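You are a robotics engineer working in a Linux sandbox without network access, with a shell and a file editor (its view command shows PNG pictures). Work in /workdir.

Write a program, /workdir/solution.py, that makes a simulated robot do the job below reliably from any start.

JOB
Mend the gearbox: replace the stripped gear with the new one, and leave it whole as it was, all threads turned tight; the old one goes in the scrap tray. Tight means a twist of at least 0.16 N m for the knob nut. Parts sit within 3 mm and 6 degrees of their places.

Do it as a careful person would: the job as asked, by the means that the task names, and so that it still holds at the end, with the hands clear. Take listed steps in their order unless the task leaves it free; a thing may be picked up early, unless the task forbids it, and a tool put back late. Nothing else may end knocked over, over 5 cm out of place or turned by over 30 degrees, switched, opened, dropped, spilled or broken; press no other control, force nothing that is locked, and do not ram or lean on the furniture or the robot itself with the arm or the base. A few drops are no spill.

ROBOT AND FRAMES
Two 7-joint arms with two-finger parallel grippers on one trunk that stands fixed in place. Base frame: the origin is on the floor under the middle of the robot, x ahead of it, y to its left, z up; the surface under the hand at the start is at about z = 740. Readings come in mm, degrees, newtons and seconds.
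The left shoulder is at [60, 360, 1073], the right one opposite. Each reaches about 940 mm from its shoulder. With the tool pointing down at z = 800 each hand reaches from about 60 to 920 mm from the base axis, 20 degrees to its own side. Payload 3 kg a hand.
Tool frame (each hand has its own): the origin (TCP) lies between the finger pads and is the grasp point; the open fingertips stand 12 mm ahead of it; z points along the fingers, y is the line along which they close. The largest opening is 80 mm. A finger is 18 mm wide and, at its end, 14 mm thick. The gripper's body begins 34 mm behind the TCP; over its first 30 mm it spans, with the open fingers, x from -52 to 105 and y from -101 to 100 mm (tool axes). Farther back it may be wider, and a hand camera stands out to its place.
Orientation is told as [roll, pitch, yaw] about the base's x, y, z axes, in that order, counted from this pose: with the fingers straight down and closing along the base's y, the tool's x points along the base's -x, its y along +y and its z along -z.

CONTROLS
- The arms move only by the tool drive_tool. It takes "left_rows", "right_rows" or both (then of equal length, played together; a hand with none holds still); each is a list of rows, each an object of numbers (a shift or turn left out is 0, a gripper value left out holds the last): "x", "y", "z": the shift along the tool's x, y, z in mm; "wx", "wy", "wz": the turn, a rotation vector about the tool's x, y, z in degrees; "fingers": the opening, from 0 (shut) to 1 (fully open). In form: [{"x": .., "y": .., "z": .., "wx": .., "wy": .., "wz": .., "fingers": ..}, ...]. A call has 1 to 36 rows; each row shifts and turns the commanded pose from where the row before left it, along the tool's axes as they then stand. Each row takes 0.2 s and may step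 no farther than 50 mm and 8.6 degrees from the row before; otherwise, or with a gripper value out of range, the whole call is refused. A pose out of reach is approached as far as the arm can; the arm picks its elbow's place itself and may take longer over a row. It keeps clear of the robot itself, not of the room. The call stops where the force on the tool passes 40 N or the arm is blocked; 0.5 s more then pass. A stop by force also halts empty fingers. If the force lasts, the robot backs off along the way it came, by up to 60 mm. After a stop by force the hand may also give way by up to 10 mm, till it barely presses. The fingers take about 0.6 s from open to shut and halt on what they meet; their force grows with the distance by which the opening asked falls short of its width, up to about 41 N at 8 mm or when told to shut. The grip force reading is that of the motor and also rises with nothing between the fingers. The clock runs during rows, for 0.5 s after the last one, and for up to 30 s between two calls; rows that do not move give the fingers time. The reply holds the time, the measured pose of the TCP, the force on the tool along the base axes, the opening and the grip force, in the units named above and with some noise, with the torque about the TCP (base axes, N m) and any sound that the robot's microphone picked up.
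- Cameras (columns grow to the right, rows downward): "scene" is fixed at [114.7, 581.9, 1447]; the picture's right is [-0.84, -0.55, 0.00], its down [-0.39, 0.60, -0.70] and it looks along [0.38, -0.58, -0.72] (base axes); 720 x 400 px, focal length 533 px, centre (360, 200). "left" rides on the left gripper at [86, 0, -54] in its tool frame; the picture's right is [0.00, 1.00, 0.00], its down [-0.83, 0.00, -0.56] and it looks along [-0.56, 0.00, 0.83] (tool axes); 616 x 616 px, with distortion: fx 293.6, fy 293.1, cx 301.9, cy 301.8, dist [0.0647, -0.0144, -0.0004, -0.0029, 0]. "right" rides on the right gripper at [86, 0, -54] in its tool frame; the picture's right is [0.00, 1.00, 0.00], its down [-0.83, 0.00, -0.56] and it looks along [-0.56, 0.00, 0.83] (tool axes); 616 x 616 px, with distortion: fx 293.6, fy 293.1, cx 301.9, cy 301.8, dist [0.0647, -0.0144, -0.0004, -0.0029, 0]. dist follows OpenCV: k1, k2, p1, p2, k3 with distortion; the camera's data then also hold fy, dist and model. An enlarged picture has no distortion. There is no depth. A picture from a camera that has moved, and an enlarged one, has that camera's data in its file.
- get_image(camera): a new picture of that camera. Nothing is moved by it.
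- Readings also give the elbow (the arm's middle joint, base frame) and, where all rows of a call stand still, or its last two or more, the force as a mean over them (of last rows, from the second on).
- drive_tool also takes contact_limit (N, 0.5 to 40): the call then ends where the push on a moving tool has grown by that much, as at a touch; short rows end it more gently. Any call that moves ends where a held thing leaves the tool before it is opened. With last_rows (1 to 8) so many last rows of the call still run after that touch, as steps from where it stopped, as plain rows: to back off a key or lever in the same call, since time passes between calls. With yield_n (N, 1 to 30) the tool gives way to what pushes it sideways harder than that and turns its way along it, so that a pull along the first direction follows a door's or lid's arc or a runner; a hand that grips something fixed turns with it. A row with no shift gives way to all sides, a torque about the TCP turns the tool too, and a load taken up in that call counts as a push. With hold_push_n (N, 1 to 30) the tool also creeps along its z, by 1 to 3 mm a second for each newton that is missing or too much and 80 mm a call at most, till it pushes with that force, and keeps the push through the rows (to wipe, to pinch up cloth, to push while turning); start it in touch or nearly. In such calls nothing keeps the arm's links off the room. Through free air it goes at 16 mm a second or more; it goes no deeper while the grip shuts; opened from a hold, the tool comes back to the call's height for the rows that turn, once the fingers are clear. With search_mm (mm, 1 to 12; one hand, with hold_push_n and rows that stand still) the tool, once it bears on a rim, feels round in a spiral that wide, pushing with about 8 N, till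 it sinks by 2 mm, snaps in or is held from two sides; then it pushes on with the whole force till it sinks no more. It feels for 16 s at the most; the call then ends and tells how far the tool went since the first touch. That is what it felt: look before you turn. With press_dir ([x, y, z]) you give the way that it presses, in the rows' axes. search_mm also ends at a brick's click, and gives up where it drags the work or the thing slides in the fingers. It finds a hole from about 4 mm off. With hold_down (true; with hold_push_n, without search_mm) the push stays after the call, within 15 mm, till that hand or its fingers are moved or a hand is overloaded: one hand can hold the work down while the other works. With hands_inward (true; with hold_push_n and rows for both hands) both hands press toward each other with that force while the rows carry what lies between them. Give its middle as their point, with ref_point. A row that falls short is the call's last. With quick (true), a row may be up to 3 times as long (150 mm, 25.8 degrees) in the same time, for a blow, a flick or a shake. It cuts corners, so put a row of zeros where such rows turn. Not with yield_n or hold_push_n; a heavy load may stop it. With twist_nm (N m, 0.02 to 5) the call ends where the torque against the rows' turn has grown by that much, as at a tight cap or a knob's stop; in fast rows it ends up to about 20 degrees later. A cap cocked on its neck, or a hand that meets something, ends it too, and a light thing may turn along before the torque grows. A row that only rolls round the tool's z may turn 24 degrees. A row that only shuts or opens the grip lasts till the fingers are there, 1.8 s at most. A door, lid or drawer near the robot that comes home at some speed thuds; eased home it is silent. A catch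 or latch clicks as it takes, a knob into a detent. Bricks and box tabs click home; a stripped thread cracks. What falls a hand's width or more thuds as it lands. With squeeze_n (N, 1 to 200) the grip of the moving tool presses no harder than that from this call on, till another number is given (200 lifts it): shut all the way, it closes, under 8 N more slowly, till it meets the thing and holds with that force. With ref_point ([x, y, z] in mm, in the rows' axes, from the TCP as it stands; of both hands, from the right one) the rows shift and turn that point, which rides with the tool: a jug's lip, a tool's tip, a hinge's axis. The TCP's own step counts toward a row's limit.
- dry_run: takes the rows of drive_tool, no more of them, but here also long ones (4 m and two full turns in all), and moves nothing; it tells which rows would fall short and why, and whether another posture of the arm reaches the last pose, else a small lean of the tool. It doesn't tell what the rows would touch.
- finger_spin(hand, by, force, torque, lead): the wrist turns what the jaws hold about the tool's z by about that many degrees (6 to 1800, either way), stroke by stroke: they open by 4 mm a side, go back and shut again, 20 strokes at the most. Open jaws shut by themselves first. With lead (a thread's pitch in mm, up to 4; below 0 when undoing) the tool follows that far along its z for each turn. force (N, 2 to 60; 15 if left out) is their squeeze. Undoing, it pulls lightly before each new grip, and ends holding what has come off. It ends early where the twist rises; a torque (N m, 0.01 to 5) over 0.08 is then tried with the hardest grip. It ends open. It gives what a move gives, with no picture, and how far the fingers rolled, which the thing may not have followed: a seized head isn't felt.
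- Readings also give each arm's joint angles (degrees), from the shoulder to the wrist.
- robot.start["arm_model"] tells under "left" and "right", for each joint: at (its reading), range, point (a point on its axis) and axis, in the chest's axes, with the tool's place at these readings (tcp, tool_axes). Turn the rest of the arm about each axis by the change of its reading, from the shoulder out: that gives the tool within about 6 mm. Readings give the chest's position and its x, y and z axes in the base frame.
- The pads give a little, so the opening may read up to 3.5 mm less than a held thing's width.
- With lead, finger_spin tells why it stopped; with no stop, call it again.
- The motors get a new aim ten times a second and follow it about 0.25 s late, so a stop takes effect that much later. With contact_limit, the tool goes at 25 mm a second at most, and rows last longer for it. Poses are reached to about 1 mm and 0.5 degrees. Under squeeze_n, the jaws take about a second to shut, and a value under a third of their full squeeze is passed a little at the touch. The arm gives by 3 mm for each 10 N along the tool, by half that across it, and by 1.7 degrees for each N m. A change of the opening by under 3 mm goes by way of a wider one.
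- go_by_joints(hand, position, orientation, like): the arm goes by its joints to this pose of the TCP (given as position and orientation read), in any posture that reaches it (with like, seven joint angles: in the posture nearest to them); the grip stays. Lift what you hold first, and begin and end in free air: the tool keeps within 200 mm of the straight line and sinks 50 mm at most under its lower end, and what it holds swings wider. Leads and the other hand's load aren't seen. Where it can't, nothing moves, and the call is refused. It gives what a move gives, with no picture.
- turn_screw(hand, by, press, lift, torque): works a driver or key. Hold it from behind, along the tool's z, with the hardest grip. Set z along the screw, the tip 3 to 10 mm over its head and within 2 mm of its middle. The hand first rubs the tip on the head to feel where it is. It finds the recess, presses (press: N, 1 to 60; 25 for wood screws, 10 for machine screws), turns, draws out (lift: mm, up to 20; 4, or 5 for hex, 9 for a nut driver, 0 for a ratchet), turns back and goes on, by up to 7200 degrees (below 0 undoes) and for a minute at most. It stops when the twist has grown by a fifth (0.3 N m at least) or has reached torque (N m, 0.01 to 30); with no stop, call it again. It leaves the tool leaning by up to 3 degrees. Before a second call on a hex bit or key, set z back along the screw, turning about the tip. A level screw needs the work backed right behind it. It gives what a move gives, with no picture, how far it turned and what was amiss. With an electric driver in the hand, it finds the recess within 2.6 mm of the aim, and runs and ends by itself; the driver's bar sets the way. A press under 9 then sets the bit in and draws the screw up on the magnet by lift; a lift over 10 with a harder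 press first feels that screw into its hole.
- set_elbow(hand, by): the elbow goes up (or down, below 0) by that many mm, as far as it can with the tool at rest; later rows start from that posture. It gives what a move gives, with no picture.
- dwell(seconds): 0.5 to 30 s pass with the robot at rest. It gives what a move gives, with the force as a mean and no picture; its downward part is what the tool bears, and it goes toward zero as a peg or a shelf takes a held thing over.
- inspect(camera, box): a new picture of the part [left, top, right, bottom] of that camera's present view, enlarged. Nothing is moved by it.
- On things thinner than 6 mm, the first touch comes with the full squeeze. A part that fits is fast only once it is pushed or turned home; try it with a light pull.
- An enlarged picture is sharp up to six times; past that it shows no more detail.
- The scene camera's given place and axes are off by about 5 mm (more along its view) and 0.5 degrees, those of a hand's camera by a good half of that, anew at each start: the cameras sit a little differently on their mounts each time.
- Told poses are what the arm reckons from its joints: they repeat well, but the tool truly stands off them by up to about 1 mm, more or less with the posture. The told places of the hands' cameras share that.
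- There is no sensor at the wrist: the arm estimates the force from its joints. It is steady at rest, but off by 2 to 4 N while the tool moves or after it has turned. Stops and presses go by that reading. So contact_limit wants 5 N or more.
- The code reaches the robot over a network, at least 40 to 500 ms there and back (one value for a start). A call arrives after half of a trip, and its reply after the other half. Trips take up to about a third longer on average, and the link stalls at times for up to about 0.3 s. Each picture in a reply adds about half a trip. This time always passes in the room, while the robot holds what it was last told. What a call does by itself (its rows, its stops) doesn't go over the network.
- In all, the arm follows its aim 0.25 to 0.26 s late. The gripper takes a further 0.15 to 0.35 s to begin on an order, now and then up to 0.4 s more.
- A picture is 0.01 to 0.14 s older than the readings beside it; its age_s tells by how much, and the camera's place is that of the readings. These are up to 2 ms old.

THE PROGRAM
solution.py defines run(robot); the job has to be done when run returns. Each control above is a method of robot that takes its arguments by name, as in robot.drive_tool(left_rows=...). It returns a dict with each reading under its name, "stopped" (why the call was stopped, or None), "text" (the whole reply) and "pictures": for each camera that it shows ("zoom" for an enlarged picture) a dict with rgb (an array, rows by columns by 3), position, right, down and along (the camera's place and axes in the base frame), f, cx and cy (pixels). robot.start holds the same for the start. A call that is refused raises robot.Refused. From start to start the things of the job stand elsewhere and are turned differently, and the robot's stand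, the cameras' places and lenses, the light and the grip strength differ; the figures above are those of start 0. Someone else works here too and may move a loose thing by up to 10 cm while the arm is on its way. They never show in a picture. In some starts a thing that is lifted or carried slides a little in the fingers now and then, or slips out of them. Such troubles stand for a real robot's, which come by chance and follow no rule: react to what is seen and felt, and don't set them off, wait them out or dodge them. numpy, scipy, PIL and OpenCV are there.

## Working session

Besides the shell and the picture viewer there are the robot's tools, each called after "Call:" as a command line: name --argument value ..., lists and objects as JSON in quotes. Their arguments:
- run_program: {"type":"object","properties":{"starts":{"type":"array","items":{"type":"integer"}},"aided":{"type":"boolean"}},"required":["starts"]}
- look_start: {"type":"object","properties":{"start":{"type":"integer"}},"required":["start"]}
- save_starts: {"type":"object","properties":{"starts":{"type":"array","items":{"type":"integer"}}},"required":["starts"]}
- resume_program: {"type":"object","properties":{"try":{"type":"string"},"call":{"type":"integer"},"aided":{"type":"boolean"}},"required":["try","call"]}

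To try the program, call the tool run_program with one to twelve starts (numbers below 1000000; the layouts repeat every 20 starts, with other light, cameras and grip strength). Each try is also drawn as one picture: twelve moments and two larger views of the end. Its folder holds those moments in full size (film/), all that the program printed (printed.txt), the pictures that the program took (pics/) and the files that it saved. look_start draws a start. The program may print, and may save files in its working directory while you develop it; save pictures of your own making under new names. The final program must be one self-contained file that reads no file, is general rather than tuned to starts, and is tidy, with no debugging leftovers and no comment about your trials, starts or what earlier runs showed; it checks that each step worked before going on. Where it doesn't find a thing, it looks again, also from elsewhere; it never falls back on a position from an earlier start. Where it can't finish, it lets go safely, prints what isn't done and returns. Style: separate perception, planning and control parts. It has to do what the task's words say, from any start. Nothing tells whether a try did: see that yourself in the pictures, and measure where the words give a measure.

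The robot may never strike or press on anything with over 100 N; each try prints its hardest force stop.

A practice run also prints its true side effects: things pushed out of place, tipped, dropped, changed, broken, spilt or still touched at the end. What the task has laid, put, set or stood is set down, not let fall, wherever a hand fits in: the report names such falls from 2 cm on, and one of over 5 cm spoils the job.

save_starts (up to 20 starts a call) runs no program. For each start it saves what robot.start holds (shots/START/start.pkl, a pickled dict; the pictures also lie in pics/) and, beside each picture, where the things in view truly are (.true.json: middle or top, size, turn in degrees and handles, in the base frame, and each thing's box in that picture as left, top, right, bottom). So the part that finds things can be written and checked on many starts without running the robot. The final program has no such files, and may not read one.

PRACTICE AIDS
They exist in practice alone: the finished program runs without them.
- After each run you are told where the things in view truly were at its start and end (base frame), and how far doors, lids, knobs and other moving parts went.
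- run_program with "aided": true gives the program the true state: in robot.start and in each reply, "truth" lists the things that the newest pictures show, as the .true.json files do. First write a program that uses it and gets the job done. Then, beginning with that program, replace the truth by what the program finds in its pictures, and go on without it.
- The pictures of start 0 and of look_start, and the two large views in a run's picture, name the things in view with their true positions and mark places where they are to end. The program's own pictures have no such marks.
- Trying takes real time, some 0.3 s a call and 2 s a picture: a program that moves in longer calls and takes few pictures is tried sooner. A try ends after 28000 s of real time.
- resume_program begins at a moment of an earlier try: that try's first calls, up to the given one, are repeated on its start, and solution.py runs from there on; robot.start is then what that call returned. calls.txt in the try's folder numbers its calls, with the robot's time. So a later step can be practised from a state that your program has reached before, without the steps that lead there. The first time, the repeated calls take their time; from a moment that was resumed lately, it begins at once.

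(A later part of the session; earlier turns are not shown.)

```bash
cd /workdir && ls && wc -l src/*.py && cat build.sh && cat lg.sh && cat dev/patch.py && cat src/00_head.py src/10_geometry.py src/20_kit.py
```

```text
build.sh
dev
f.sh
lg.sh
mont.py
pics
pk.py
runs
shots
solution.py
src
start0
summ.py
   28 src/00_head.py
  201 src/10_geometry.py
  139 src/20_kit.py
  176 src/30_fit.py
  212 src/40_eye.py
  206 src/50_plan.py
   95 src/60_arm.py
  473 src/70_job.py
 1530 total
#!/bin/sh
# build.sh [extra files]: concatenates src (and extras) into solution.py
cd /workdir; cat src/*.py "$@" > solution.py; python -c "
import os,time;os.chdir('/tmp');t=time.time();exec(open('/workdir/solution.py').read());print('ok',round(time.time()-t,1))"; wc -l solution.py
#!/bin/sh
# lg.sh run from to [grep]
awk -v a=$2 -v b=$3 '{if($1+0>0)n=$1+0} n>=a&&n<=b' /workdir/runs/$1/log.txt | grep -E "${4:-.}" | sed -e 's/examine<//' -e 's/in_hand<see_load/hand/' -e 's/  */ /g' -e "s/('true', /T/" -e 's/\.0\([],)]\)/\1/g' -e 's/, /,/g' -e 's/ cpu0\.[0-9]//' -e 's/ t[0-9.]*\/[0-9]*//' -e 's/ j7 [-0-9.]*//' -e 's/stopped in row/row/' -e 's/(left hand)//' | cut -c1-${W:-175}


# ---------------------------------------------------------------- development logging
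import builtins, pickle, sys, time, traceback
np.set_printoptions(suppress=True, precision=2, linewidth=200)
_LOG = open('log.txt', 'w'); _T0 = time.time(); _S = dict(n=0, t=0, fits=[], truth=None)
def _log(*a): builtins.print(*a, file=_LOG, flush=True)
def print(*a): builtins.print(f"[{_S['n']}]", *a); _log('PRINT', *a)
def _who():
    f = sys._getframe(2); names = []
    while f:
        if isinstance(f.f_locals.get('self'), (Mechanic, Eye, Arm)) and f.f_code.co_name not in ('_drive', '_take', 'follow', '<listcomp>'): names.append(f.f_code.co_name)
        f = f.f_back
    return '<'.join(names[:3])
def _p(T): return 'None' if T is None else f"{T[:3,3].round(2).tolist()} y{yaw_of(T):.1f} t{tilt_of(T):.1f}"
class _Robot:
    def __init__(s, r): s.r = r; s.start = r.start; s.Refused = r.Refused
    def __getattr__(s, name):
        def call(**k):
            rep = getattr(s.r, name)(**k); _S['n'] += 1
            side = 'right' if 'right_rows' in k else 'left'
            if rep.get('truth'): _S['truth'] = rep['truth']
            if side + '_position' in rep:
                g = lambda key: np.round(rep[side + '_' + key], 2).tolist()
                extra = {a: b for a, b in rep.items() if not a.startswith(('left', 'right', 'chest', 'stop')) and a not in ('text', 'pictures', 'truth', 'time_s')}
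                _log(_S['n'], f"t{rep['time_s']}/{time.time()-_T0:.0f}", _who(), g('position'), g('orientation'), 'F', g('contact_force'), 'Tz', g('ft_torque')[2], 'w', g('gripper_width'), 'g', g('finger_force'), 'j7', g('joint angles')[6], ('STOP ' + rep['stopped'][:130]) if rep['stopped'] else '', extra or '')
            return rep
        return call
_NAMES = {id(v): k for k, v in list(globals().items()) if isinstance(v, Kind)}
_TRUE = dict(NEW_GEAR='new gear', OLD_GEAR='stripped gear', ORANGE_GEAR='orange gear', NUT='knob nut', COVER='gearbox cover', TRAY='scrap tray')
def _keep(**k):
    with open('fits.pkl', 'ab') as f: pickle.dump(k, f)
_match = match
def match(kind, guesses, shifts, views, freedom, covers=()):
    t = time.process_time(); fit = _match(kind, guesses, shifts, views, freedom, covers); name = _NAMES.get(id(kind), '?')
    tr = [t for t in _S['truth'] or [] if t['name'] == _TRUE.get(name) and 'centre' in t]
    tr = sorted(tr, key=lambda t: norm(np.array(t['centre']) - fit.pose[:3, 3]))[:1]
    _log(_S['n'], '  FIT', _who(), name, _p(fit.pose), f's{fit.score:.2f} cpu{time.process_time()-t:.1f}', *[('true', t['centre'], t['yaw'], t['tilt']) for t in tr])
    _keep(n=[v.n for v in views], name=name, guess=guesses[0], pose=fit.pose, score=fit.score, opening=views[0].opening, error=inv(views[0].told) @ views[0].camera, who=_who())
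    return fit
_take = Eye._take
def _take2(self, box):
    v = _take(self, box); v.n = _S['n']; return v
Eye._take = _take2
_pin = Eye.locate_pin
def _pin2(shape, guess, views, covers):
    r = _pin(shape, guess, views, covers); T = guess if r is None else pose(r, guess[:3, :3])
    _log(_S['n'], '  PIN', r, 'off', T[:3, 3] - guess[:3, 3], [round(score_of(shape, T, [v], covers), 2) for v in views])
    _keep(n=[v.n for v in views], name='PIN%g' % shape.height, guess=guess, pose=T, score=0, opening=views[0].opening, error=inv(views[0].told) @ views[0].camera, who='pin')
    return r
Eye.locate_pin = staticmethod(_pin2)
_cal = Eye.calibrate
def _cal2(self, s, sp):
    r = _cal(self, s, sp); _log('  CAL', len(s), r.tolist(), self.mount_error[:3, 3], turn_between(np.eye(4), self.mount_error), 'gains', self.gains); return r
Eye.calibrate = _cal2
_foot = Eye.leaflet_foot
def _foot2(self, v, g):
    r = _foot(self, v, g); _log('  LEAFLET', _p(r), [x.n for x in v]); _keep(name='survey', n=[x.n for x in v], gearbox=g, gains=self.gains, error=self.mount_error, opening=80); return r
Eye.leaflet_foot = _foot2
_transfer = Mechanic.transfer
def _transfer2(s, thing, put):
    _log('=====', _S['n'], thing.name, put.__name__)
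    _keep(name='state', n=[_S['n']], poses=[t.pose for t in s.bench.things], leaflet=s.bench.leaflet)
    return _transfer(s, thing, put)
Mechanic.transfer = _transfer2
_run = run
def run(robot):
    try: _run(_Robot(robot))
    except Exception: print(traceback.format_exc()[-900:])
"""Mend the gearbox: change the stripped gear for the new one and close it again.

The left arm does the work. It finds the things with its hand camera, takes off the knob
nuts, the cover and the orange gear, lays the stripped gear in the scrap tray, fits the new
gear and builds the rest up again.

The file runs from the bottom layer up: geometry, the kit's shapes, perception, planning,
control, and the job's steps.
"""

from dataclasses import dataclass

import cv2
import numpy as np
from numpy.linalg import inv, norm
from scipy.optimize import least_squares
from scipy.spatial import cKDTree
from scipy.spatial.transform import Rotation


class Trouble(Exception):
    """A step did not work, and the job cannot go on."""


class Mishap(Exception):
    """A part has slipped or is not where it should be; its step can be tried again."""


# ======================================================================================
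# Geometry: poses are 4 x 4 matrices, lengths in mm, angles in degrees
# ======================================================================================

UP = np.array([0.0, 0.0, 1.0])
EASY_YAW = -90.0              # the hand's yaw in the middle of the wrist's range


def pose(position=(0, 0, 0), rotation=None):
    result = np.eye(4)
    result[:3, 3] = position
    if rotation is not None:
        result[:3, :3] = rotation
    return result


def turn(x=0.0, y=0.0, z=0.0):
    """The rotation matrix of a rotation vector."""
    return Rotation.from_rotvec([x, y, z], degrees=True).as_matrix()


def turn_between(start, end):
    """The rotation vector that leads from one pose to another, in the first one's axes."""
    return Rotation.from_matrix(start[:3, :3].T @ end[:3, :3]).as_rotvec(degrees=True)


def level_pose(position, yaw=0.0):
    return pose(position, turn(z=yaw))


def hand_pose(position, yaw, lean=0.0):
    """The fingers point down; a positive lean raises the camera's side of the hand."""
    return pose(position, turn(z=yaw) @ turn(y=lean) @ np.diag([-1.0, 1.0, -1.0]))


def shifted(frame, shift):
    return pose(frame[:3, 3] + shift, frame[:3, :3])


def at_height(frame, height):
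    return shifted(frame, UP * (height - frame[2, 3]))


def turned(frame, rotation, pivot=None):
    """The pose after a rotation, given in base axes, about a pivot (by default its origin)."""
    pivot = frame[:3, 3] if pivot is None else pivot
    return pose(pivot + rotation @ (frame[:3, 3] - pivot), rotation @ frame[:3, :3])


def apply(frame, points):
    return np.asarray(points, float) @ frame[:3, :3].T + frame[:3, 3]


def wrap(angle, period=360.0):
    return (angle + period / 2) % period - period / 2


def yaw_of(frame):
    return np.degrees(np.arctan2(frame[1, 0], frame[0, 0]))


def hand_yaw(frame):
    """The hand's yaw, counted so that the wrist never has to pass its stop."""
    return EASY_YAW + wrap(np.degrees(np.arctan2(-frame[0, 1], frame[1, 1])) - EASY_YAW)


def tilt_of(frame):
    return np.degrees(np.arccos(np.clip(frame[2, 2], -1, 1)))


def unspun(frame):
    """The pose with the same origin and z axis that is not turned about that axis."""
    hinge = np.cross(UP, frame[:3, 2])
    return pose(frame[:3, 3], turn(*hinge / (norm(hinge) + 1e-12) * tilt_of(frame)))


def distance(a, b):
    return norm(a[:3, 3] - b[:3, 3])


def flat_distance(a, b):
    return norm(a[:2, 3] - b[:2, 3])


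def poses_between(start, end, step, twist):
    """Hand poses on a straight way to end, no farther apart than step (mm) and twist (degrees)."""
    yaws = hand_yaw(start), hand_yaw(end)
    first, last = turned(start, turn(z=-yaws[0])), turned(end, turn(z=-yaws[1]))
    lean = turn_between(first, last)
    count = int(max(distance(start, end) / step, (abs(yaws[1] - yaws[0]) + norm(lean)) / twist)) + 1
    return [pose(start[:3, 3] + share * (end[:3, 3] - start[:3, 3]),
                 turn(z=yaws[0] + share * (yaws[1] - yaws[0])) @ first[:3, :3] @ turn(*share * lean))
            for share in np.arange(1, count + 1) / count]


def grid(*axes):
    return np.stack(np.meshgrid(*axes, indexing="ij"), -1).reshape(-1, len(axes))


def span(reach, step):
    count = int(round(reach / step))
    return np.arange(-count, count + 1) * step


def circle(radius, x=0.0, corners=48):
    angles = np.linspace(0, 2 * np.pi, corners, endpoint=False)
    return np.stack([x + radius * np.cos(angles), radius * np.sin(angles)], -1)


def toothed(teeth, tip, root, tip_share, foot_share):
    """A toothed outline; the shares are a tooth's widths as parts of the pitch."""
    steps = np.array([-foot_share, -tip_share, tip_share, foot_share]) / 2
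    angles = (np.arange(teeth)[:, None] + steps).ravel() * 2 * np.pi / teeth
    radii = np.tile([root, tip, tip, root], teeth)
    return np.stack([radii * np.cos(angles), radii * np.sin(angles)], -1)


def rounded_box(length, width, radius, x=0.0):
    arcs = []
    for quarter, (sx, sy) in enumerate([(1, 1), (-1, 1), (-1, -1), (1, -1)]):
        angles = (quarter + np.linspace(0, 1, 6)) * np.pi / 2
        middle = [x + sx * (length / 2 - radius), sy * (width / 2 - radius)]
        arcs.append(middle + radius * np.stack([np.cos(angles), np.sin(angles)], -1))
    return np.vstack(arcs)


class Shape:
    """A rigid part as a stack of prisms: (bottom, top, outline, holes...) each.

    Its rims are sampled as the edges that a picture of it should show, and its skin as the
    points that the hand has to keep clear of.
    """

    def __init__(self, prisms, spacing):
        self.height = max(prism[1] for prism in prisms)
        self.half = np.abs(np.vstack([prism[2] for prism in prisms])).max(0)
        self.radius = self.half.max()
        self.cell = spacing / 6
        self.slices = []
        rims = []
        for bottom, top, outline, *holes in prisms:
            self.slices.append((bottom, top, self._footprint(outline, holes)))
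            for loop in [outline] + [hole[::-1] for hole in holes]:
                rims += [self._rim(loop, bottom, -1, spacing), self._rim(loop, top, 1, spacing)]
        points, tangents, outward = (np.vstack(column) for column in zip(*rims))
        probes = points + 2 * self.cell * outward
        sideways = points + 2 * self.cell * outward * [1, 1, -1]
        lengthways = points + 2 * self.cell * outward * [-1, -1, 1]
        real = ~self.contains(probes) & (self.contains(sideways) == self.contains(lengthways))
        self.points, self.tangents, self.probes = points[real], tangents[real], probes[real]
        tops = grid(span(self.half[0], 4), span(self.half[1], 4), [prism[1] for prism in prisms])
        self.skin = np.vstack([self.points[::int(np.ceil(2 / spacing))], tops[self.contains(tops)]])

    def middle(self, frame):
        return apply(frame, UP * self.height / 2)

    def _cells(self, xy):
        return np.round((xy + self.half + 1) / self.cell).astype(np.int32)

    def _footprint(self, outline, holes):
        columns, rows = self._cells(self.half + 1) + 1
        mask = np.zeros((rows, columns), np.uint8)
        cv2.fillPoly(mask, [self._cells(outline)], 1)
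        for hole in holes:
            cv2.fillPoly(mask, [self._cells(hole)], 0)
        return mask.astype(bool)

    @staticmethod
    def _rim(loop, z, facing, spacing):
        sides = np.roll(loop, -1, 0) - loop
        lengths = norm(sides, axis=1)
        starts = np.cumsum(lengths) - lengths
        count = max(int(lengths.sum() / spacing), 32)
        marks = (np.arange(count) + 0.5) * lengths.sum() / count
        side = np.searchsorted(starts, marks) - 1
        along = sides[side] / lengths[side, None]
        xy = loop[side] + along * (marks - starts[side])[:, None]
        ones = np.ones(count)
        return (np.column_stack([xy, z * ones]), np.column_stack([along, 0 * ones]),
                np.column_stack([along[:, 1], -along[:, 0], facing * ones]))

    def contains(self, points):
        cells = self._cells(np.clip(points[..., :2], -self.half - 1, self.half + 1))
        inside = np.zeros(points.shape[:-1], bool)
        for bottom, top, mask in self.slices:
            inside |= (mask[cells[..., 1], cells[..., 0]]
                       & (points[..., 2] >= bottom) & (points[..., 2] <= top))
        return inside

    def shades(self, points):
        """Which points lie under or over the part."""
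        return np.any([self.contains(points * [1, 1, 0] + top * UP) for _, top, _ in self.slices], 0)

    def hides(self, points, eye):
        """Which of the points (own frame) the part hides from an eye."""
        rays = eye - points
        rays /= norm(rays, axis=1, keepdims=True)
        steps = np.geomspace(2 * self.cell, 70, 48)
        return self.contains(points[:, None] + rays[:, None] * steps[:, None]).any(1)


# ======================================================================================
# The kit and the hand: shapes, colours, and how the parts go together
# ======================================================================================

@dataclass(frozen=True)
class Colour:
    hue: float
    spread: float
    saturation: tuple
    darkest: float

    def covers(self, hsv):
        hue, saturation, value = np.moveaxis(hsv, -1, 0)
        tinted = (np.abs(wrap(hue - self.hue)) <= self.spread) | (saturation < 0.15)
        return (tinted & (saturation >= self.saturation[0]) & (saturation <= self.saturation[1])
                & (value >= self.darkest))


RED = Colour(357, 14, (0.55, 1.0), 0.10)
ORANGE = Colour(21, 10, (0.65, 1.0), 0.15)
TAN = Colour(47, 9, (0.30, 0.70), 0.20)
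YELLOW = Colour(50, 10, (0.50, 1.0), 0.15)
GREEN = Colour(125, 45, (0.30, 1.0), 0.08)
BLUE = Colour(228, 15, (0.65, 1.0), 0.10)
WHITE = Colour(45, 90, (0.0, 0.30), 0.45)
GREY = Colour(0, 180, (0.0, 0.30), 0.0)
BOARD_BLUE = Colour(208, 25, (0.18, 0.60), 0.22)
BOARD_RGB = np.array([105.0, 135.0, 160.0])     # pictures are balanced so that the board has this


@dataclass(frozen=True, eq=False)
class Kind:
    """What a sort of thing looks like, and where the fingers hold it."""

    shape: Shape
    colour: Colour
    detail: float                 # the size of its finest features
    teeth: int = 0                # of a round thing's outline
    has_pinion: bool = False
    good_score: float = 0.5       # a fit of its edges is believed from this score on
    grip_width: float = 0.0
    grip_heights: tuple = ()      # of the fingertips over its foot, the best first


def wheel(teeth):
    """The outline of a gear of module 1."""
    return toothed(teeth, teeth / 2 + 1, teeth / 2 - 0.9, 0.25, 0.65)


def pin(collar, radius, length):
    """A shaft or stud with a chamfered tip; its origin is on the collar that a part rests on."""
    return Shape([(-60, 0, circle(collar)), (0, length - 1, circle(radius)),
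                  (0, length, circle(radius - 1))], 0.35)


BORE = circle(2.75)
GEAR_SHAPE = Shape([(0, 8, wheel(44), BORE), (8, 19, wheel(14), BORE)], 0.5)

NEW_GEAR = Kind(GEAR_SHAPE, WHITE, 0.6, teeth=44, has_pinion=True, grip_width=14, grip_heights=(9.5, 12))
OLD_GEAR = Kind(GEAR_SHAPE, TAN, 0.6, teeth=44, has_pinion=True, good_score=0.33, grip_width=14,
                grip_heights=(9.5, 12))
ORANGE_GEAR = Kind(Shape([(0, 8, wheel(48), BORE), (8, 24, circle(6.05), BORE)], 0.5), ORANGE, 0.6,
                   teeth=48, grip_width=12, grip_heights=(9.5, 15))
BLUE_GEAR = Kind(Shape([(0, 8, circle(21)), (8, 20, circle(8))], 1.0), BLUE, 1.0)
NUT = Kind(Shape([(3.95, 16, toothed(12, 13, 11.8, 0.22, 0.63), circle(3.15))], 0.4), GREEN, 0.6,
           teeth=12, grip_width=24.5, grip_heights=(3, 7))
COVER = Kind(Shape([(0, 5, rounded_box(184, 36, 6), circle(3.4, -80), circle(3.4, 80), circle(7, 36),
                     rounded_box(27, 19, 4, -48.5), rounded_box(36, 19, 4, 2))], 1.0), RED, 1.2,
             grip_width=35, grip_heights=(-3, 1.3))
TRAY = Kind(Shape([(0, 4, rounded_box(130, 100, 8)),
                   (4, 26, rounded_box(130, 100, 8), rounded_box(124, 94, 6))], 2.0), YELLOW, 1.5,
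            good_score=0.35)
RAILS = Kind(Shape([(0, 12, rounded_box(8, 48, 0.5, x)) for x in (-55, 55)], 1.0), WHITE, 1.2,
             good_score=0.62)
HOUSING = Kind(Shape([(0, 12, rounded_box(200, 72, 1)), (0, 26, rounded_box(184, 58, 2)),
                      (26, 42, circle(8, -50)), (26, 60, circle(2.5, 5)), (26, 66.4, circle(2.5, 36)),
                      *[(26, top, circle(radius, x)) for x in (-80, 80) for top, radius in ((61, 7), (73, 3))]],
                     2.0), GREY, 2.0)


@dataclass(frozen=True, eq=False)
class Seat:
    """A part's place in the gearbox, whose x axis runs along it from the middle of its foot."""

    pin: Shape
    places: tuple                 # of the pins that the part slides over, along x
    height: float

    def pose(self, gearbox):
        return gearbox @ pose((np.mean(self.places), 0, self.height))


MIDDLE_SEAT = Seat(pin(4.55, 2.5, 20), (5,), 40)
ORANGE_SEAT = Seat(pin(4.55, 2.5, 16.4), (36,), 50)
COVER_SEAT = Seat(pin(7, 3, 12), (-80, 80), 61)
NUT_SEATS = [Seat(pin(3.4, 3, 7), (x,), 66) for x in (-80, 80)]
BLUE_GEAR_PLACE = pose((-24, 0, 30))

THREAD_PITCH = 1.0
THREAD_LENGTH = 6.0
TRAY_FLOOR = 4.0
BOARD_THICKNESS = 10.0
TABLE_HEIGHT = 740.0          # roughly, as the job's description gives it
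LEAFLET_LEAN = 0.34           # how far it leans back for each mm of height
LEAFLET_HEIGHT = 270.0


@dataclass(eq=False)
class Thing:
    name: str
    kind: Kind
    seat: Seat = None
    pose: np.ndarray = None       # where it was last seen or left


FINGER_REACH = 12.0           # of the fingertips beyond the TCP
FULL_OPENING = 80.0
PALM_BOX = np.array([[-24.0, -101, -100], [24, 101, -35]])
BODY_BOXES = np.array([       # lowest and highest corner in tool axes
    [[-17, -101, -100], [17, 101, -34]],        # palm
    [[-21, -75, -100], [21, 75, -34]],
    [[-28, -60, -100], [30, 60, -41]],          # the palm's waist
    [[-52, -32, -100], [-20, 32, -45]],         # motor housing
    [[-40, -46, -100], [-20, 46, -45]],
    [[30, -27, -100], [62, 27, -62]],           # camera bracket
    [[62, -27, -100], [112, 27, -48]],          # camera
    [[-55, -55, -260], [55, 55, -100]],         # wrist
], float)


def finger_boxes(opening):
    """Boxes round the fingers, which flare outward."""
    boxes = []
    for half_width, inner, outer, back, front in ((9.5, 0, 14.5, -12, 12), (10.5, 3, 28, -36, -10)):
        box = np.array([[-half_width, opening / 2 + inner, back], [half_width, opening / 2 + outer, front]])
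        boxes += [box, np.sort(box * [1, -1, 1], axis=0)]
    return boxes
```

```bash
cd /workdir && cat src/30_fit.py src/40_eye.py
```

```text
# ======================================================================================
# Perception: pictures, and fitting the parts' edges to them
# ======================================================================================

FLAT = (0, 1, 5)              # what a fit may change: x, y, z and the turns about them
LEVEL = (0, 1, 2, 5)
FREE = (0, 1, 2, 3, 4, 5)


class View:
    """An undistorted picture of the hand camera, with the poses of camera and tool."""

    def __init__(self, picture, mount, mount_error, opening):
        self.rgb = np.ascontiguousarray(picture["rgb"], np.uint8)
        self.told = self.told_pose(picture)
        self.tool = self.told @ inv(mount)
        self.camera = self.told @ mount_error
        self.focal = picture["f"]
        self.centre = np.array([picture["cx"], picture["cy"]])
        self.opening = opening
        self.tones = cv2.GaussianBlur(np.sqrt(self.rgb.astype(np.float32) + 12), (0, 0), 1.0)
        self._directions = {}

    @staticmethod
    def told_pose(picture):
        axes = np.column_stack([picture["right"], picture["down"], picture["along"]])
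        return pose(picture["position"], Rotation.from_matrix(axes).as_matrix())

    @property
    def eye(self):
        return self.camera[:3, 3]

    def project(self, points):
        local = (points - self.eye) @ self.camera[:3, :3]
        return self.centre + self.focal * local[..., :2] / np.maximum(local[..., 2:], 1.0)

    def pixels_per_mm(self, point):
        return self.focal / max((point - self.eye) @ self.camera[:3, 2], 20.0)

    def shows(self, points, margin=4):
        """Which points lie in the picture and are not hidden by the hand."""
        pixels = self.project(points)
        seen = ((pixels > margin) & (pixels < np.array(self.rgb.shape[1::-1]) - 1 - margin)).all(-1)
        to_tool = inv(self.tool)
        eye = apply(to_tool, self.eye)
        rays = apply(to_tool, points) - eye + 1e-9
        for low, high in finger_boxes(self.opening) + [PALM_BOX]:
            first, second = (low - eye) / rays, (high - eye) / rays
            enter, leave = np.minimum(first, second).max(-1), np.maximum(first, second).min(-1)
            seen &= ~((enter < leave) & (enter < 1) & (leave > 0))
        return seen

    def directions(self, blur):
        """Per pixel the doubled angle of the edge there, as a vector of length 0 to 1."""
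        blur = round(blur * 2) / 2
        if 0 not in self._directions:
            gx = cv2.Sobel(self.tones, cv2.CV_32F, 1, 0, scale=1 / 8)
            gy = cv2.Sobel(self.tones, cv2.CV_32F, 0, 1, scale=1 / 8)
            xx, yy, xy = (gx * gx).sum(-1), (gy * gy).sum(-1), (gx * gy).sum(-1)
            floor = max(5 * np.median(xx + yy), 0.004)
            self._directions[0] = np.dstack([xx - yy, 2 * xy]) / (xx + yy + floor)[..., None]
        if blur not in self._directions:
            self._directions[blur] = cv2.GaussianBlur(self._directions[0], (0, 0), blur)
        return self._directions[blur]

    def edges_of(self, shape, frame, covers=()):
        """The shape's edge points that should show (own frame), and their normals in the picture.

        covers lists (shape, pose) of other things that may hide some.
        """
        seen = self.shows(apply(frame, shape.points))
        probes = apply(frame, shape.probes)
        for other, other_frame in [(shape, frame), *covers]:
            back = inv(other_frame)
            seen[seen] = ~other.hides(apply(back, probes[seen]), apply(back, self.eye))
        points = shape.points[seen]
        along = (self.project(apply(frame, points + 0.1 * shape.tangents[seen]))
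                 - self.project(apply(frame, points)))
        along /= norm(along, axis=1, keepdims=True) + 1e-9
        return points, np.column_stack([-along[:, 1], along[:, 0]])

    def agreement(self, placed, normals, blur=0.0):
        """How well sets of edge points (..., n, 3) fall on edges of their direction: up to 1."""
        field = self.directions(blur)
        pixels = np.clip(np.round(self.project(placed)).astype(int), 0, np.array(field.shape[1::-1]) - 1)
        found = field[pixels[..., 1], pixels[..., 0]]
        wanted = np.column_stack([normals[:, 0] ** 2 - normals[:, 1] ** 2, 2 * normals.prod(1)])
        return (found * wanted).sum((-1, -2)) / max(len(normals), 40)

    def nearest_edges(self, pixels, normals, reach):
        """For each pixel the strongest near edge along its normal, and a weight for it."""
        offsets = span(reach + 1.5, 0.5)
        spots = (pixels[:, None] + normals[:, None] * offsets[:, None]).astype(np.float32)
        tones = cv2.remap(self.tones, spots[..., 0], spots[..., 1], cv2.INTER_CUBIC,
                          borderMode=cv2.BORDER_REPLICATE)
        slope = norm(tones[:, 4:] - tones[:, :-4], axis=-1) / 2
        before, here, after = slope[:, :-2], slope[:, 1:-1], slope[:, 2:]
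        offsets = offsets[3:-3]
        merit = here * (here >= before) * (here > after) * np.exp(-(offsets / reach) ** 2)
        pick = np.arange(len(pixels)), merit.argmax(1)
        bend = np.minimum(before[pick] - 2 * here[pick] + after[pick], -1e-6)
        offset = offsets[pick[1]] + np.clip(0.25 * (before[pick] - after[pick]) / bend, -0.5, 0.5)
        strength = here[pick] * (merit[pick] > 0)
        return pixels + normals * offset[:, None], strength ** 2 / (strength ** 2 + 0.15 ** 2)


@dataclass
class Fit:
    pose: np.ndarray
    score: float


def score_of(shape, frame, views, covers=()):
    scores = []
    for view in views:
        points, normals = view.edges_of(shape, frame, covers)
        scores.append(view.agreement(apply(frame, points), normals))
    return float(np.mean(scores))


def refine(shape, frame, views, freedom, reach=0.7, covers=()):
    """Moves a pose that is right to within reach (mm) until the edges match."""
    freedom = list(freedom)
    for share in (1.0, 0.7, 0.5, 0.3, 0.2, 0.2):
        matches = []
        for view in views:
            points, normals = view.edges_of(shape, frame, covers)
            if len(points):
                pixels = max(share * reach * view.pixels_per_mm(frame[:3, 3]), 2.0)
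                targets, weights = view.nearest_edges(view.project(apply(frame, points)), normals, pixels)
                matches.append((view, points, normals, targets, weights, pixels))
        if not matches:
            return Fit(frame, 0.0)
        for _ in range(3):
            system, pull = 1e-3 * np.eye(len(freedom)), np.zeros(len(freedom))
            for view, points, normals, targets, weights, pixels in matches:
                placed = apply(frame, points)
                at = view.project(placed)
                miss = ((targets - at) * normals).sum(1)
                by_shift = np.column_stack([((view.project(placed + 0.01 * axis) - at) * normals).sum(1) * 100
                                            for axis in np.eye(3)])
                by_turn = np.radians(np.cross(placed - frame[:3, 3], by_shift))
                slopes = np.hstack([by_shift, by_turn])[:, freedom]
                weighted = slopes.T * weights / (1 + (miss / (0.3 * pixels)) ** 2)
                system += weighted @ slopes
                pull += weighted @ miss
            step = np.zeros(6)
            step[freedom] = np.clip(np.linalg.solve(system, pull), -5, 5)
            frame = shifted(turned(frame, turn(*step[3:])), step[:3])
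    return Fit(frame, score_of(shape, frame, views, covers))


def search(shape, guesses, shifts, step, views, freedom, covers=(), keep=3):
    """Tries every guess at every shift in the first view, and refines the best few."""
    view = views[0]
    ranked = []
    for guess in guesses:
        points, normals = view.edges_of(shape, guess, covers)
        thin = slice(None, None, max(len(points) // 200, 1))
        blur = 0.4 * step * view.pixels_per_mm(guess[:3, 3])
        scores = view.agreement(apply(guess, points[thin]) + shifts[:, None], normals[thin], blur)
        ranked.append((scores.max(), shifted(guess, shifts[scores.argmax()])))
    ranked.sort(key=lambda entry: -entry[0])
    fits = [refine(shape, frame, views, freedom, 1.4 * step, covers) for _, frame in ranked[:keep]]
    return max(fits, key=lambda fit: fit.score)


def spun(frame, pitch, count):
    """The pose in several turns about its own axis, spread over one pitch of its teeth."""
    return [frame @ level_pose((0, 0, 0), pitch * (index / count - 0.5)) for index in range(count)]


def flat_shifts(reach, step):
    return grid(span(reach, step), span(reach, step), [0.0])


# ======================================================================================
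# Perception: finding and measuring things
# ======================================================================================

MAP_CELL = 2.0                # maps show the arm's work area from above
MAP_X = np.arange(200.0, 900.0, MAP_CELL)
MAP_Y = np.arange(-460.0, 680.0, MAP_CELL)


def map_cells(points):
    cells = np.round((points[:, :2] - [MAP_X[0], MAP_Y[0]]) / MAP_CELL).astype(int)
    return tuple(np.clip(cells, 0, [len(MAP_X) - 1, len(MAP_Y) - 1]).T)


def disc(diameter):
    size = int(diameter / MAP_CELL) | 1
    return cv2.getStructuringElement(cv2.MORPH_ELLIPSE, (size, size))


def likeness(shape, yaw, mask, board):
    """For each cell, how well a patch of the mask fills the shape's outline; board round it helps."""
    offsets = span(norm(shape.half) + 12, MAP_CELL)
    inside = shape.shades(grid(offsets, offsets, [0.0]) @ turn(z=yaw))
    inside = inside.reshape(len(offsets), -1).astype(np.float32)
    border = cv2.dilate(inside, cv2.getStructuringElement(cv2.MORPH_ELLIPSE, (11, 11))) - inside
    return sum(cv2.filter2D(cells.astype(np.float32), -1, zone / zone.sum(), borderType=cv2.BORDER_CONSTANT)
               for cells, zone in ((mask, inside), (0.3 * board - 0.7 * mask, border)))


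def likely_places(kind, mask, board, level, count):
    """Poses at which a map of the kind's colour shows its outline, the likeliest first."""
    yaws = [0.0] if kind.teeth else np.arange(0.0, 180.0, 5.0)
    scores = np.array([likeness(kind.shape, yaw, mask, board) for yaw in yaws])
    best = scores.max(0)
    for _ in range(count):
        row, column = np.unravel_index(best.argmax(), best.shape)
        if best[row, column] < 0.45:
            return
        yield level_pose((MAP_X[row], MAP_Y[column], level), yaws[scores[:, row, column].argmax()])
        cv2.circle(best, (int(column), int(row)), int(1.5 * kind.shape.radius / MAP_CELL), 0, -1)


def spins(kind, guess):
    """The turns of a guess that a search has to try."""
    return spun(guess, 360 / kind.teeth, 6) if kind.teeth else spun(guess, 12, 8)


def match(kind, guesses, shifts, views, freedom, covers=()):
    """The best fit of a kind of thing near the guesses."""
    guesses = [spin for guess in guesses for spin in spins(kind, guess)]
    fit = search(kind.shape, guesses, shifts, kind.detail, views, freedom, covers)
    if kind.has_pinion:
        whole_teeth = spun(fit.pose, 180, kind.teeth // 2)
        best = max(whole_teeth, key=lambda frame: score_of(kind.shape, frame, views[:1]))
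        fit = refine(kind.shape, best, views, freedom, covers=covers)
    return fit


class Eye:
    """The hand's camera. It looks from wherever the arm stands."""

    def __init__(self, robot, arm):
        self.robot, self.arm = robot, arm
        lens = robot.start["pictures"][arm.side]
        self.size = lens["rgb"].shape[0]
        self.matrix = np.array([[lens["f"], 0, lens["cx"]], [0, lens.get("fy", lens["f"]), lens["cy"]], [0, 0, 1]])
        self.distortion = np.array(lens.get("dist", np.zeros(5)), float)
        self.mount = inv(arm.pose) @ View.told_pose(lens)
        self.mount_error = np.eye(4)
        self.gains = np.ones(3)

    def _take(self, box):
        reply = self.robot.inspect(camera=self.arm.side, box=[int(edge) for edge in box])
        return View(reply["pictures"]["zoom"], self.mount, self.mount_error, self.arm.opening)

    def wide_view(self):
        return self._take([0, 0, self.size, self.size])

    def close_view(self, points, margin):
        """An enlarged picture that shows the points, and a margin (mm) round them."""
        local = apply(inv(self.arm.pose @ self.mount @ self.mount_error), points)
        depths = np.maximum(local[:, 2:], 20.0)
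        rays = np.column_stack([np.clip(local[:, :2] / depths, -1.1, 1.1), np.ones(len(local))])
        pixels = cv2.projectPoints(rays, np.zeros(3), np.zeros(3), self.matrix, self.distortion)[0][:, 0]
        half = np.ptp(pixels, axis=0).max() / 2 + margin * self.matrix[0, 0] / depths.mean()
        half = int(np.clip(half, self.size / 14, self.size / 2))
        middle = np.clip(np.round((pixels.min(0) + pixels.max(0)) / 2), half, self.size - half)
        return self._take([*(middle - half), *(middle + half)])

    def colour_map(self, view, colour, level):
        """Which cells of the map, laid at this height, show the colour."""
        points = grid(MAP_X, MAP_Y, [level])
        pixels = view.project(points).reshape(len(MAP_X), len(MAP_Y), 2).astype(np.float32)
        rgb = cv2.remap(view.rgb, pixels[..., 0], pixels[..., 1], cv2.INTER_LINEAR)
        mask = colour.covers(self._hsv(rgb))
        mask[mask] = view.shows(points[mask.ravel()])
        return mask

    def _hsv(self, rgb):
        return cv2.cvtColor((rgb * self.gains / 255).astype(np.float32), cv2.COLOR_RGB2HSV)

    @staticmethod
    def _samples(view, points):
        pixels = np.round(view.project(points[view.shows(points)])).astype(int)
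        return view.rgb[pixels[:, 1], pixels[:, 0]]

    def _believes(self, kind, fit, view):
        """Whether the edges match well, and the thing has its colour."""
        samples = self._samples(view, apply(fit.pose, kind.shape.skin * [0.85, 0.85, 1]))
        return (fit.score >= kind.good_score and len(samples) > 20
                and kind.colour.covers(self._hsv(samples[None])).mean() > 0.2)

    def balance_colours(self, view, gearbox):
        """Takes the board beside the gearbox as the measure of the light's colour."""
        samples = self._samples(view, apply(gearbox, grid(span(150, 10), [-85, -75, -65, -55, 85, 95], [0.0])))
        self.gains = BOARD_RGB / np.maximum(np.median(samples, axis=0), 1)

    def calibrate(self, sightings, spacing):
        """Works out how the camera truly sits on the hand, and returns where two marks are.

        The marks lie at one height, a known spacing apart. A sighting is (view, which mark,
        where the view put it).
        """
        def misses(unknowns):
            error, marks = pose(unknowns[:3], turn(*unknowns[3:6])), unknowns[6:].reshape(2, 3)
            between = marks[1] - marks[0]
            terms = [unknowns[:3] / 4, unknowns[3:6] / 0.4, [(norm(between) - spacing) / 0.3, between[2] / 0.3]]
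            for view, mark, point in sightings:
                seen = apply(inv(view.camera), point)
                miss = apply(inv(view.told @ error), marks[mark]) - seen
                depth_miss = seen * (miss @ seen) / (seen @ seen)
                terms.append((miss - 0.8 * depth_miss) / 0.25)
            return np.concatenate(terms)

        marks = [np.mean([point for _, mark, point in sightings if mark == index], 0) for index in (0, 1)]
        solved = least_squares(misses, np.concatenate([np.zeros(6), *marks]), loss="soft_l1", f_scale=2)
        if np.median(np.abs(solved.fun)) > 3:
            raise Trouble("the pictures of the gearbox do not agree with each other")
        self.mount_error = pose(solved.x[:3], turn(*solved.x[3:6]))
        return solved.x[6:].reshape(2, 3)

    def examine(self, kind, guesses, reach, freedom=FREE, covers=()):
        """The thing's pose, if it lies within reach of a guess, and the view that was taken."""
        view = self.close_view(apply(guesses[0], kind.shape.skin), reach + 3)
        fit = match(kind, guesses, flat_shifts(reach, kind.detail), [view], freedom, covers)
        return (fit.pose if self._believes(kind, fit, view) else None), view

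    def spot(self, kind, view, level, count=3, taken=()):
        """Looks through a wide view for a thing that stands at about this height.

        Things at the poses in taken are passed over.
        """
        mask, board = (self.colour_map(view, colour, level + kind.shape.height / 2)
                       for colour in (kind.colour, BOARD_BLUE))
        for guess in likely_places(kind, mask, board, level, count + len(taken)):
            if any(flat_distance(guess, other) < kind.shape.radius for other in taken):
                continue
            guesses = [guess] if kind.teeth else spun(guess, 360, 2)
            found, _ = self.examine(kind, guesses, 8 * kind.detail, LEVEL)
            if found is not None:
                return found
        return None

    def in_hand(self, kind, guess):
        """The pose of the thing between the fingers, which may have slid or swung there."""
        view = self.close_view(apply(guess, kind.shape.skin), 8)
        axes, tcp = view.tool[:3, :3], view.tool[:3, 3]
        fits = []
        for reach, swings in ((1.8, [0.0]), (8.0, span(28, 7))):
            guesses = [turned(guess, turn(*swing * axes[:, 1]), tcp) for swing in swings]
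            slides = span(reach, kind.detail)
            shifts = grid(slides, span(kind.detail, kind.detail), slides) @ axes.T
            fits.append(match(kind, guesses, shifts, [view], FREE))
            if fits[-1].score > 1.2 * kind.good_score:
                break
        fit = max(fits, key=lambda each: each.score)
        return fit.pose if fit.score >= 0.8 * kind.good_score else None

    def pin_view(self, shape, guess):
        return self.close_view(apply(guess, [[0, 0, 0], [0, 0, shape.height]]), shape.radius + 8)

    @staticmethod
    def locate_pin(shape, guess, views, covers):
        """The place of a shaft or stud that views from two sides show, or None."""
        for reach in (2.5, 7.0):
            fit = search(shape, [shifted(guess, UP * rise) for rise in (0, -0.8, 0.8)],
                         flat_shifts(reach, 0.4), 0.5, views, (0, 1, 2), covers)
            if fit.score > 0.35:
                return fit.pose[:3, 3]
        return None

    def bare_board(self, views, level):
        """A map of how far each cell lies inside the bare part of the board."""
        bare = np.any([self.colour_map(view, BOARD_BLUE, level) for view in views], 0)
        return MAP_CELL * cv2.distanceTransform(cv2.medianBlur(bare.astype(np.uint8), 3), cv2.DIST_L2, 5)

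    def leaflet_foot(self, views, gearbox):
        """A pose on the line where the leaflet stands, its x axis away from the gearbox, or None."""
        level = gearbox[2, 3] - BOARD_THICKNESS
        paper = np.any([self.colour_map(view, WHITE, level) for view in views], 0)
        paper = cv2.medianBlur(paper.astype(np.uint8), 5)
        gaps, along = np.arange(60.0, 300.0, MAP_CELL), span(300, 4)
        best, best_step = None, 0.2
        for yaw in wrap(yaw_of(gearbox) + 90, 180) + span(20, 0.5):
            across = level_pose((*gearbox[:2, 3], level), yaw)
            whiteness = paper[map_cells(apply(across, grid(gaps, along, [0.0])))].reshape(len(gaps), -1).mean(1)
            steps = whiteness[2:] - 2 * whiteness[:-2]
            if steps.max() > best_step:
                best, best_step = across @ pose((gaps[steps.argmax() + 1], 0, 0)), steps.max()
        return best
```

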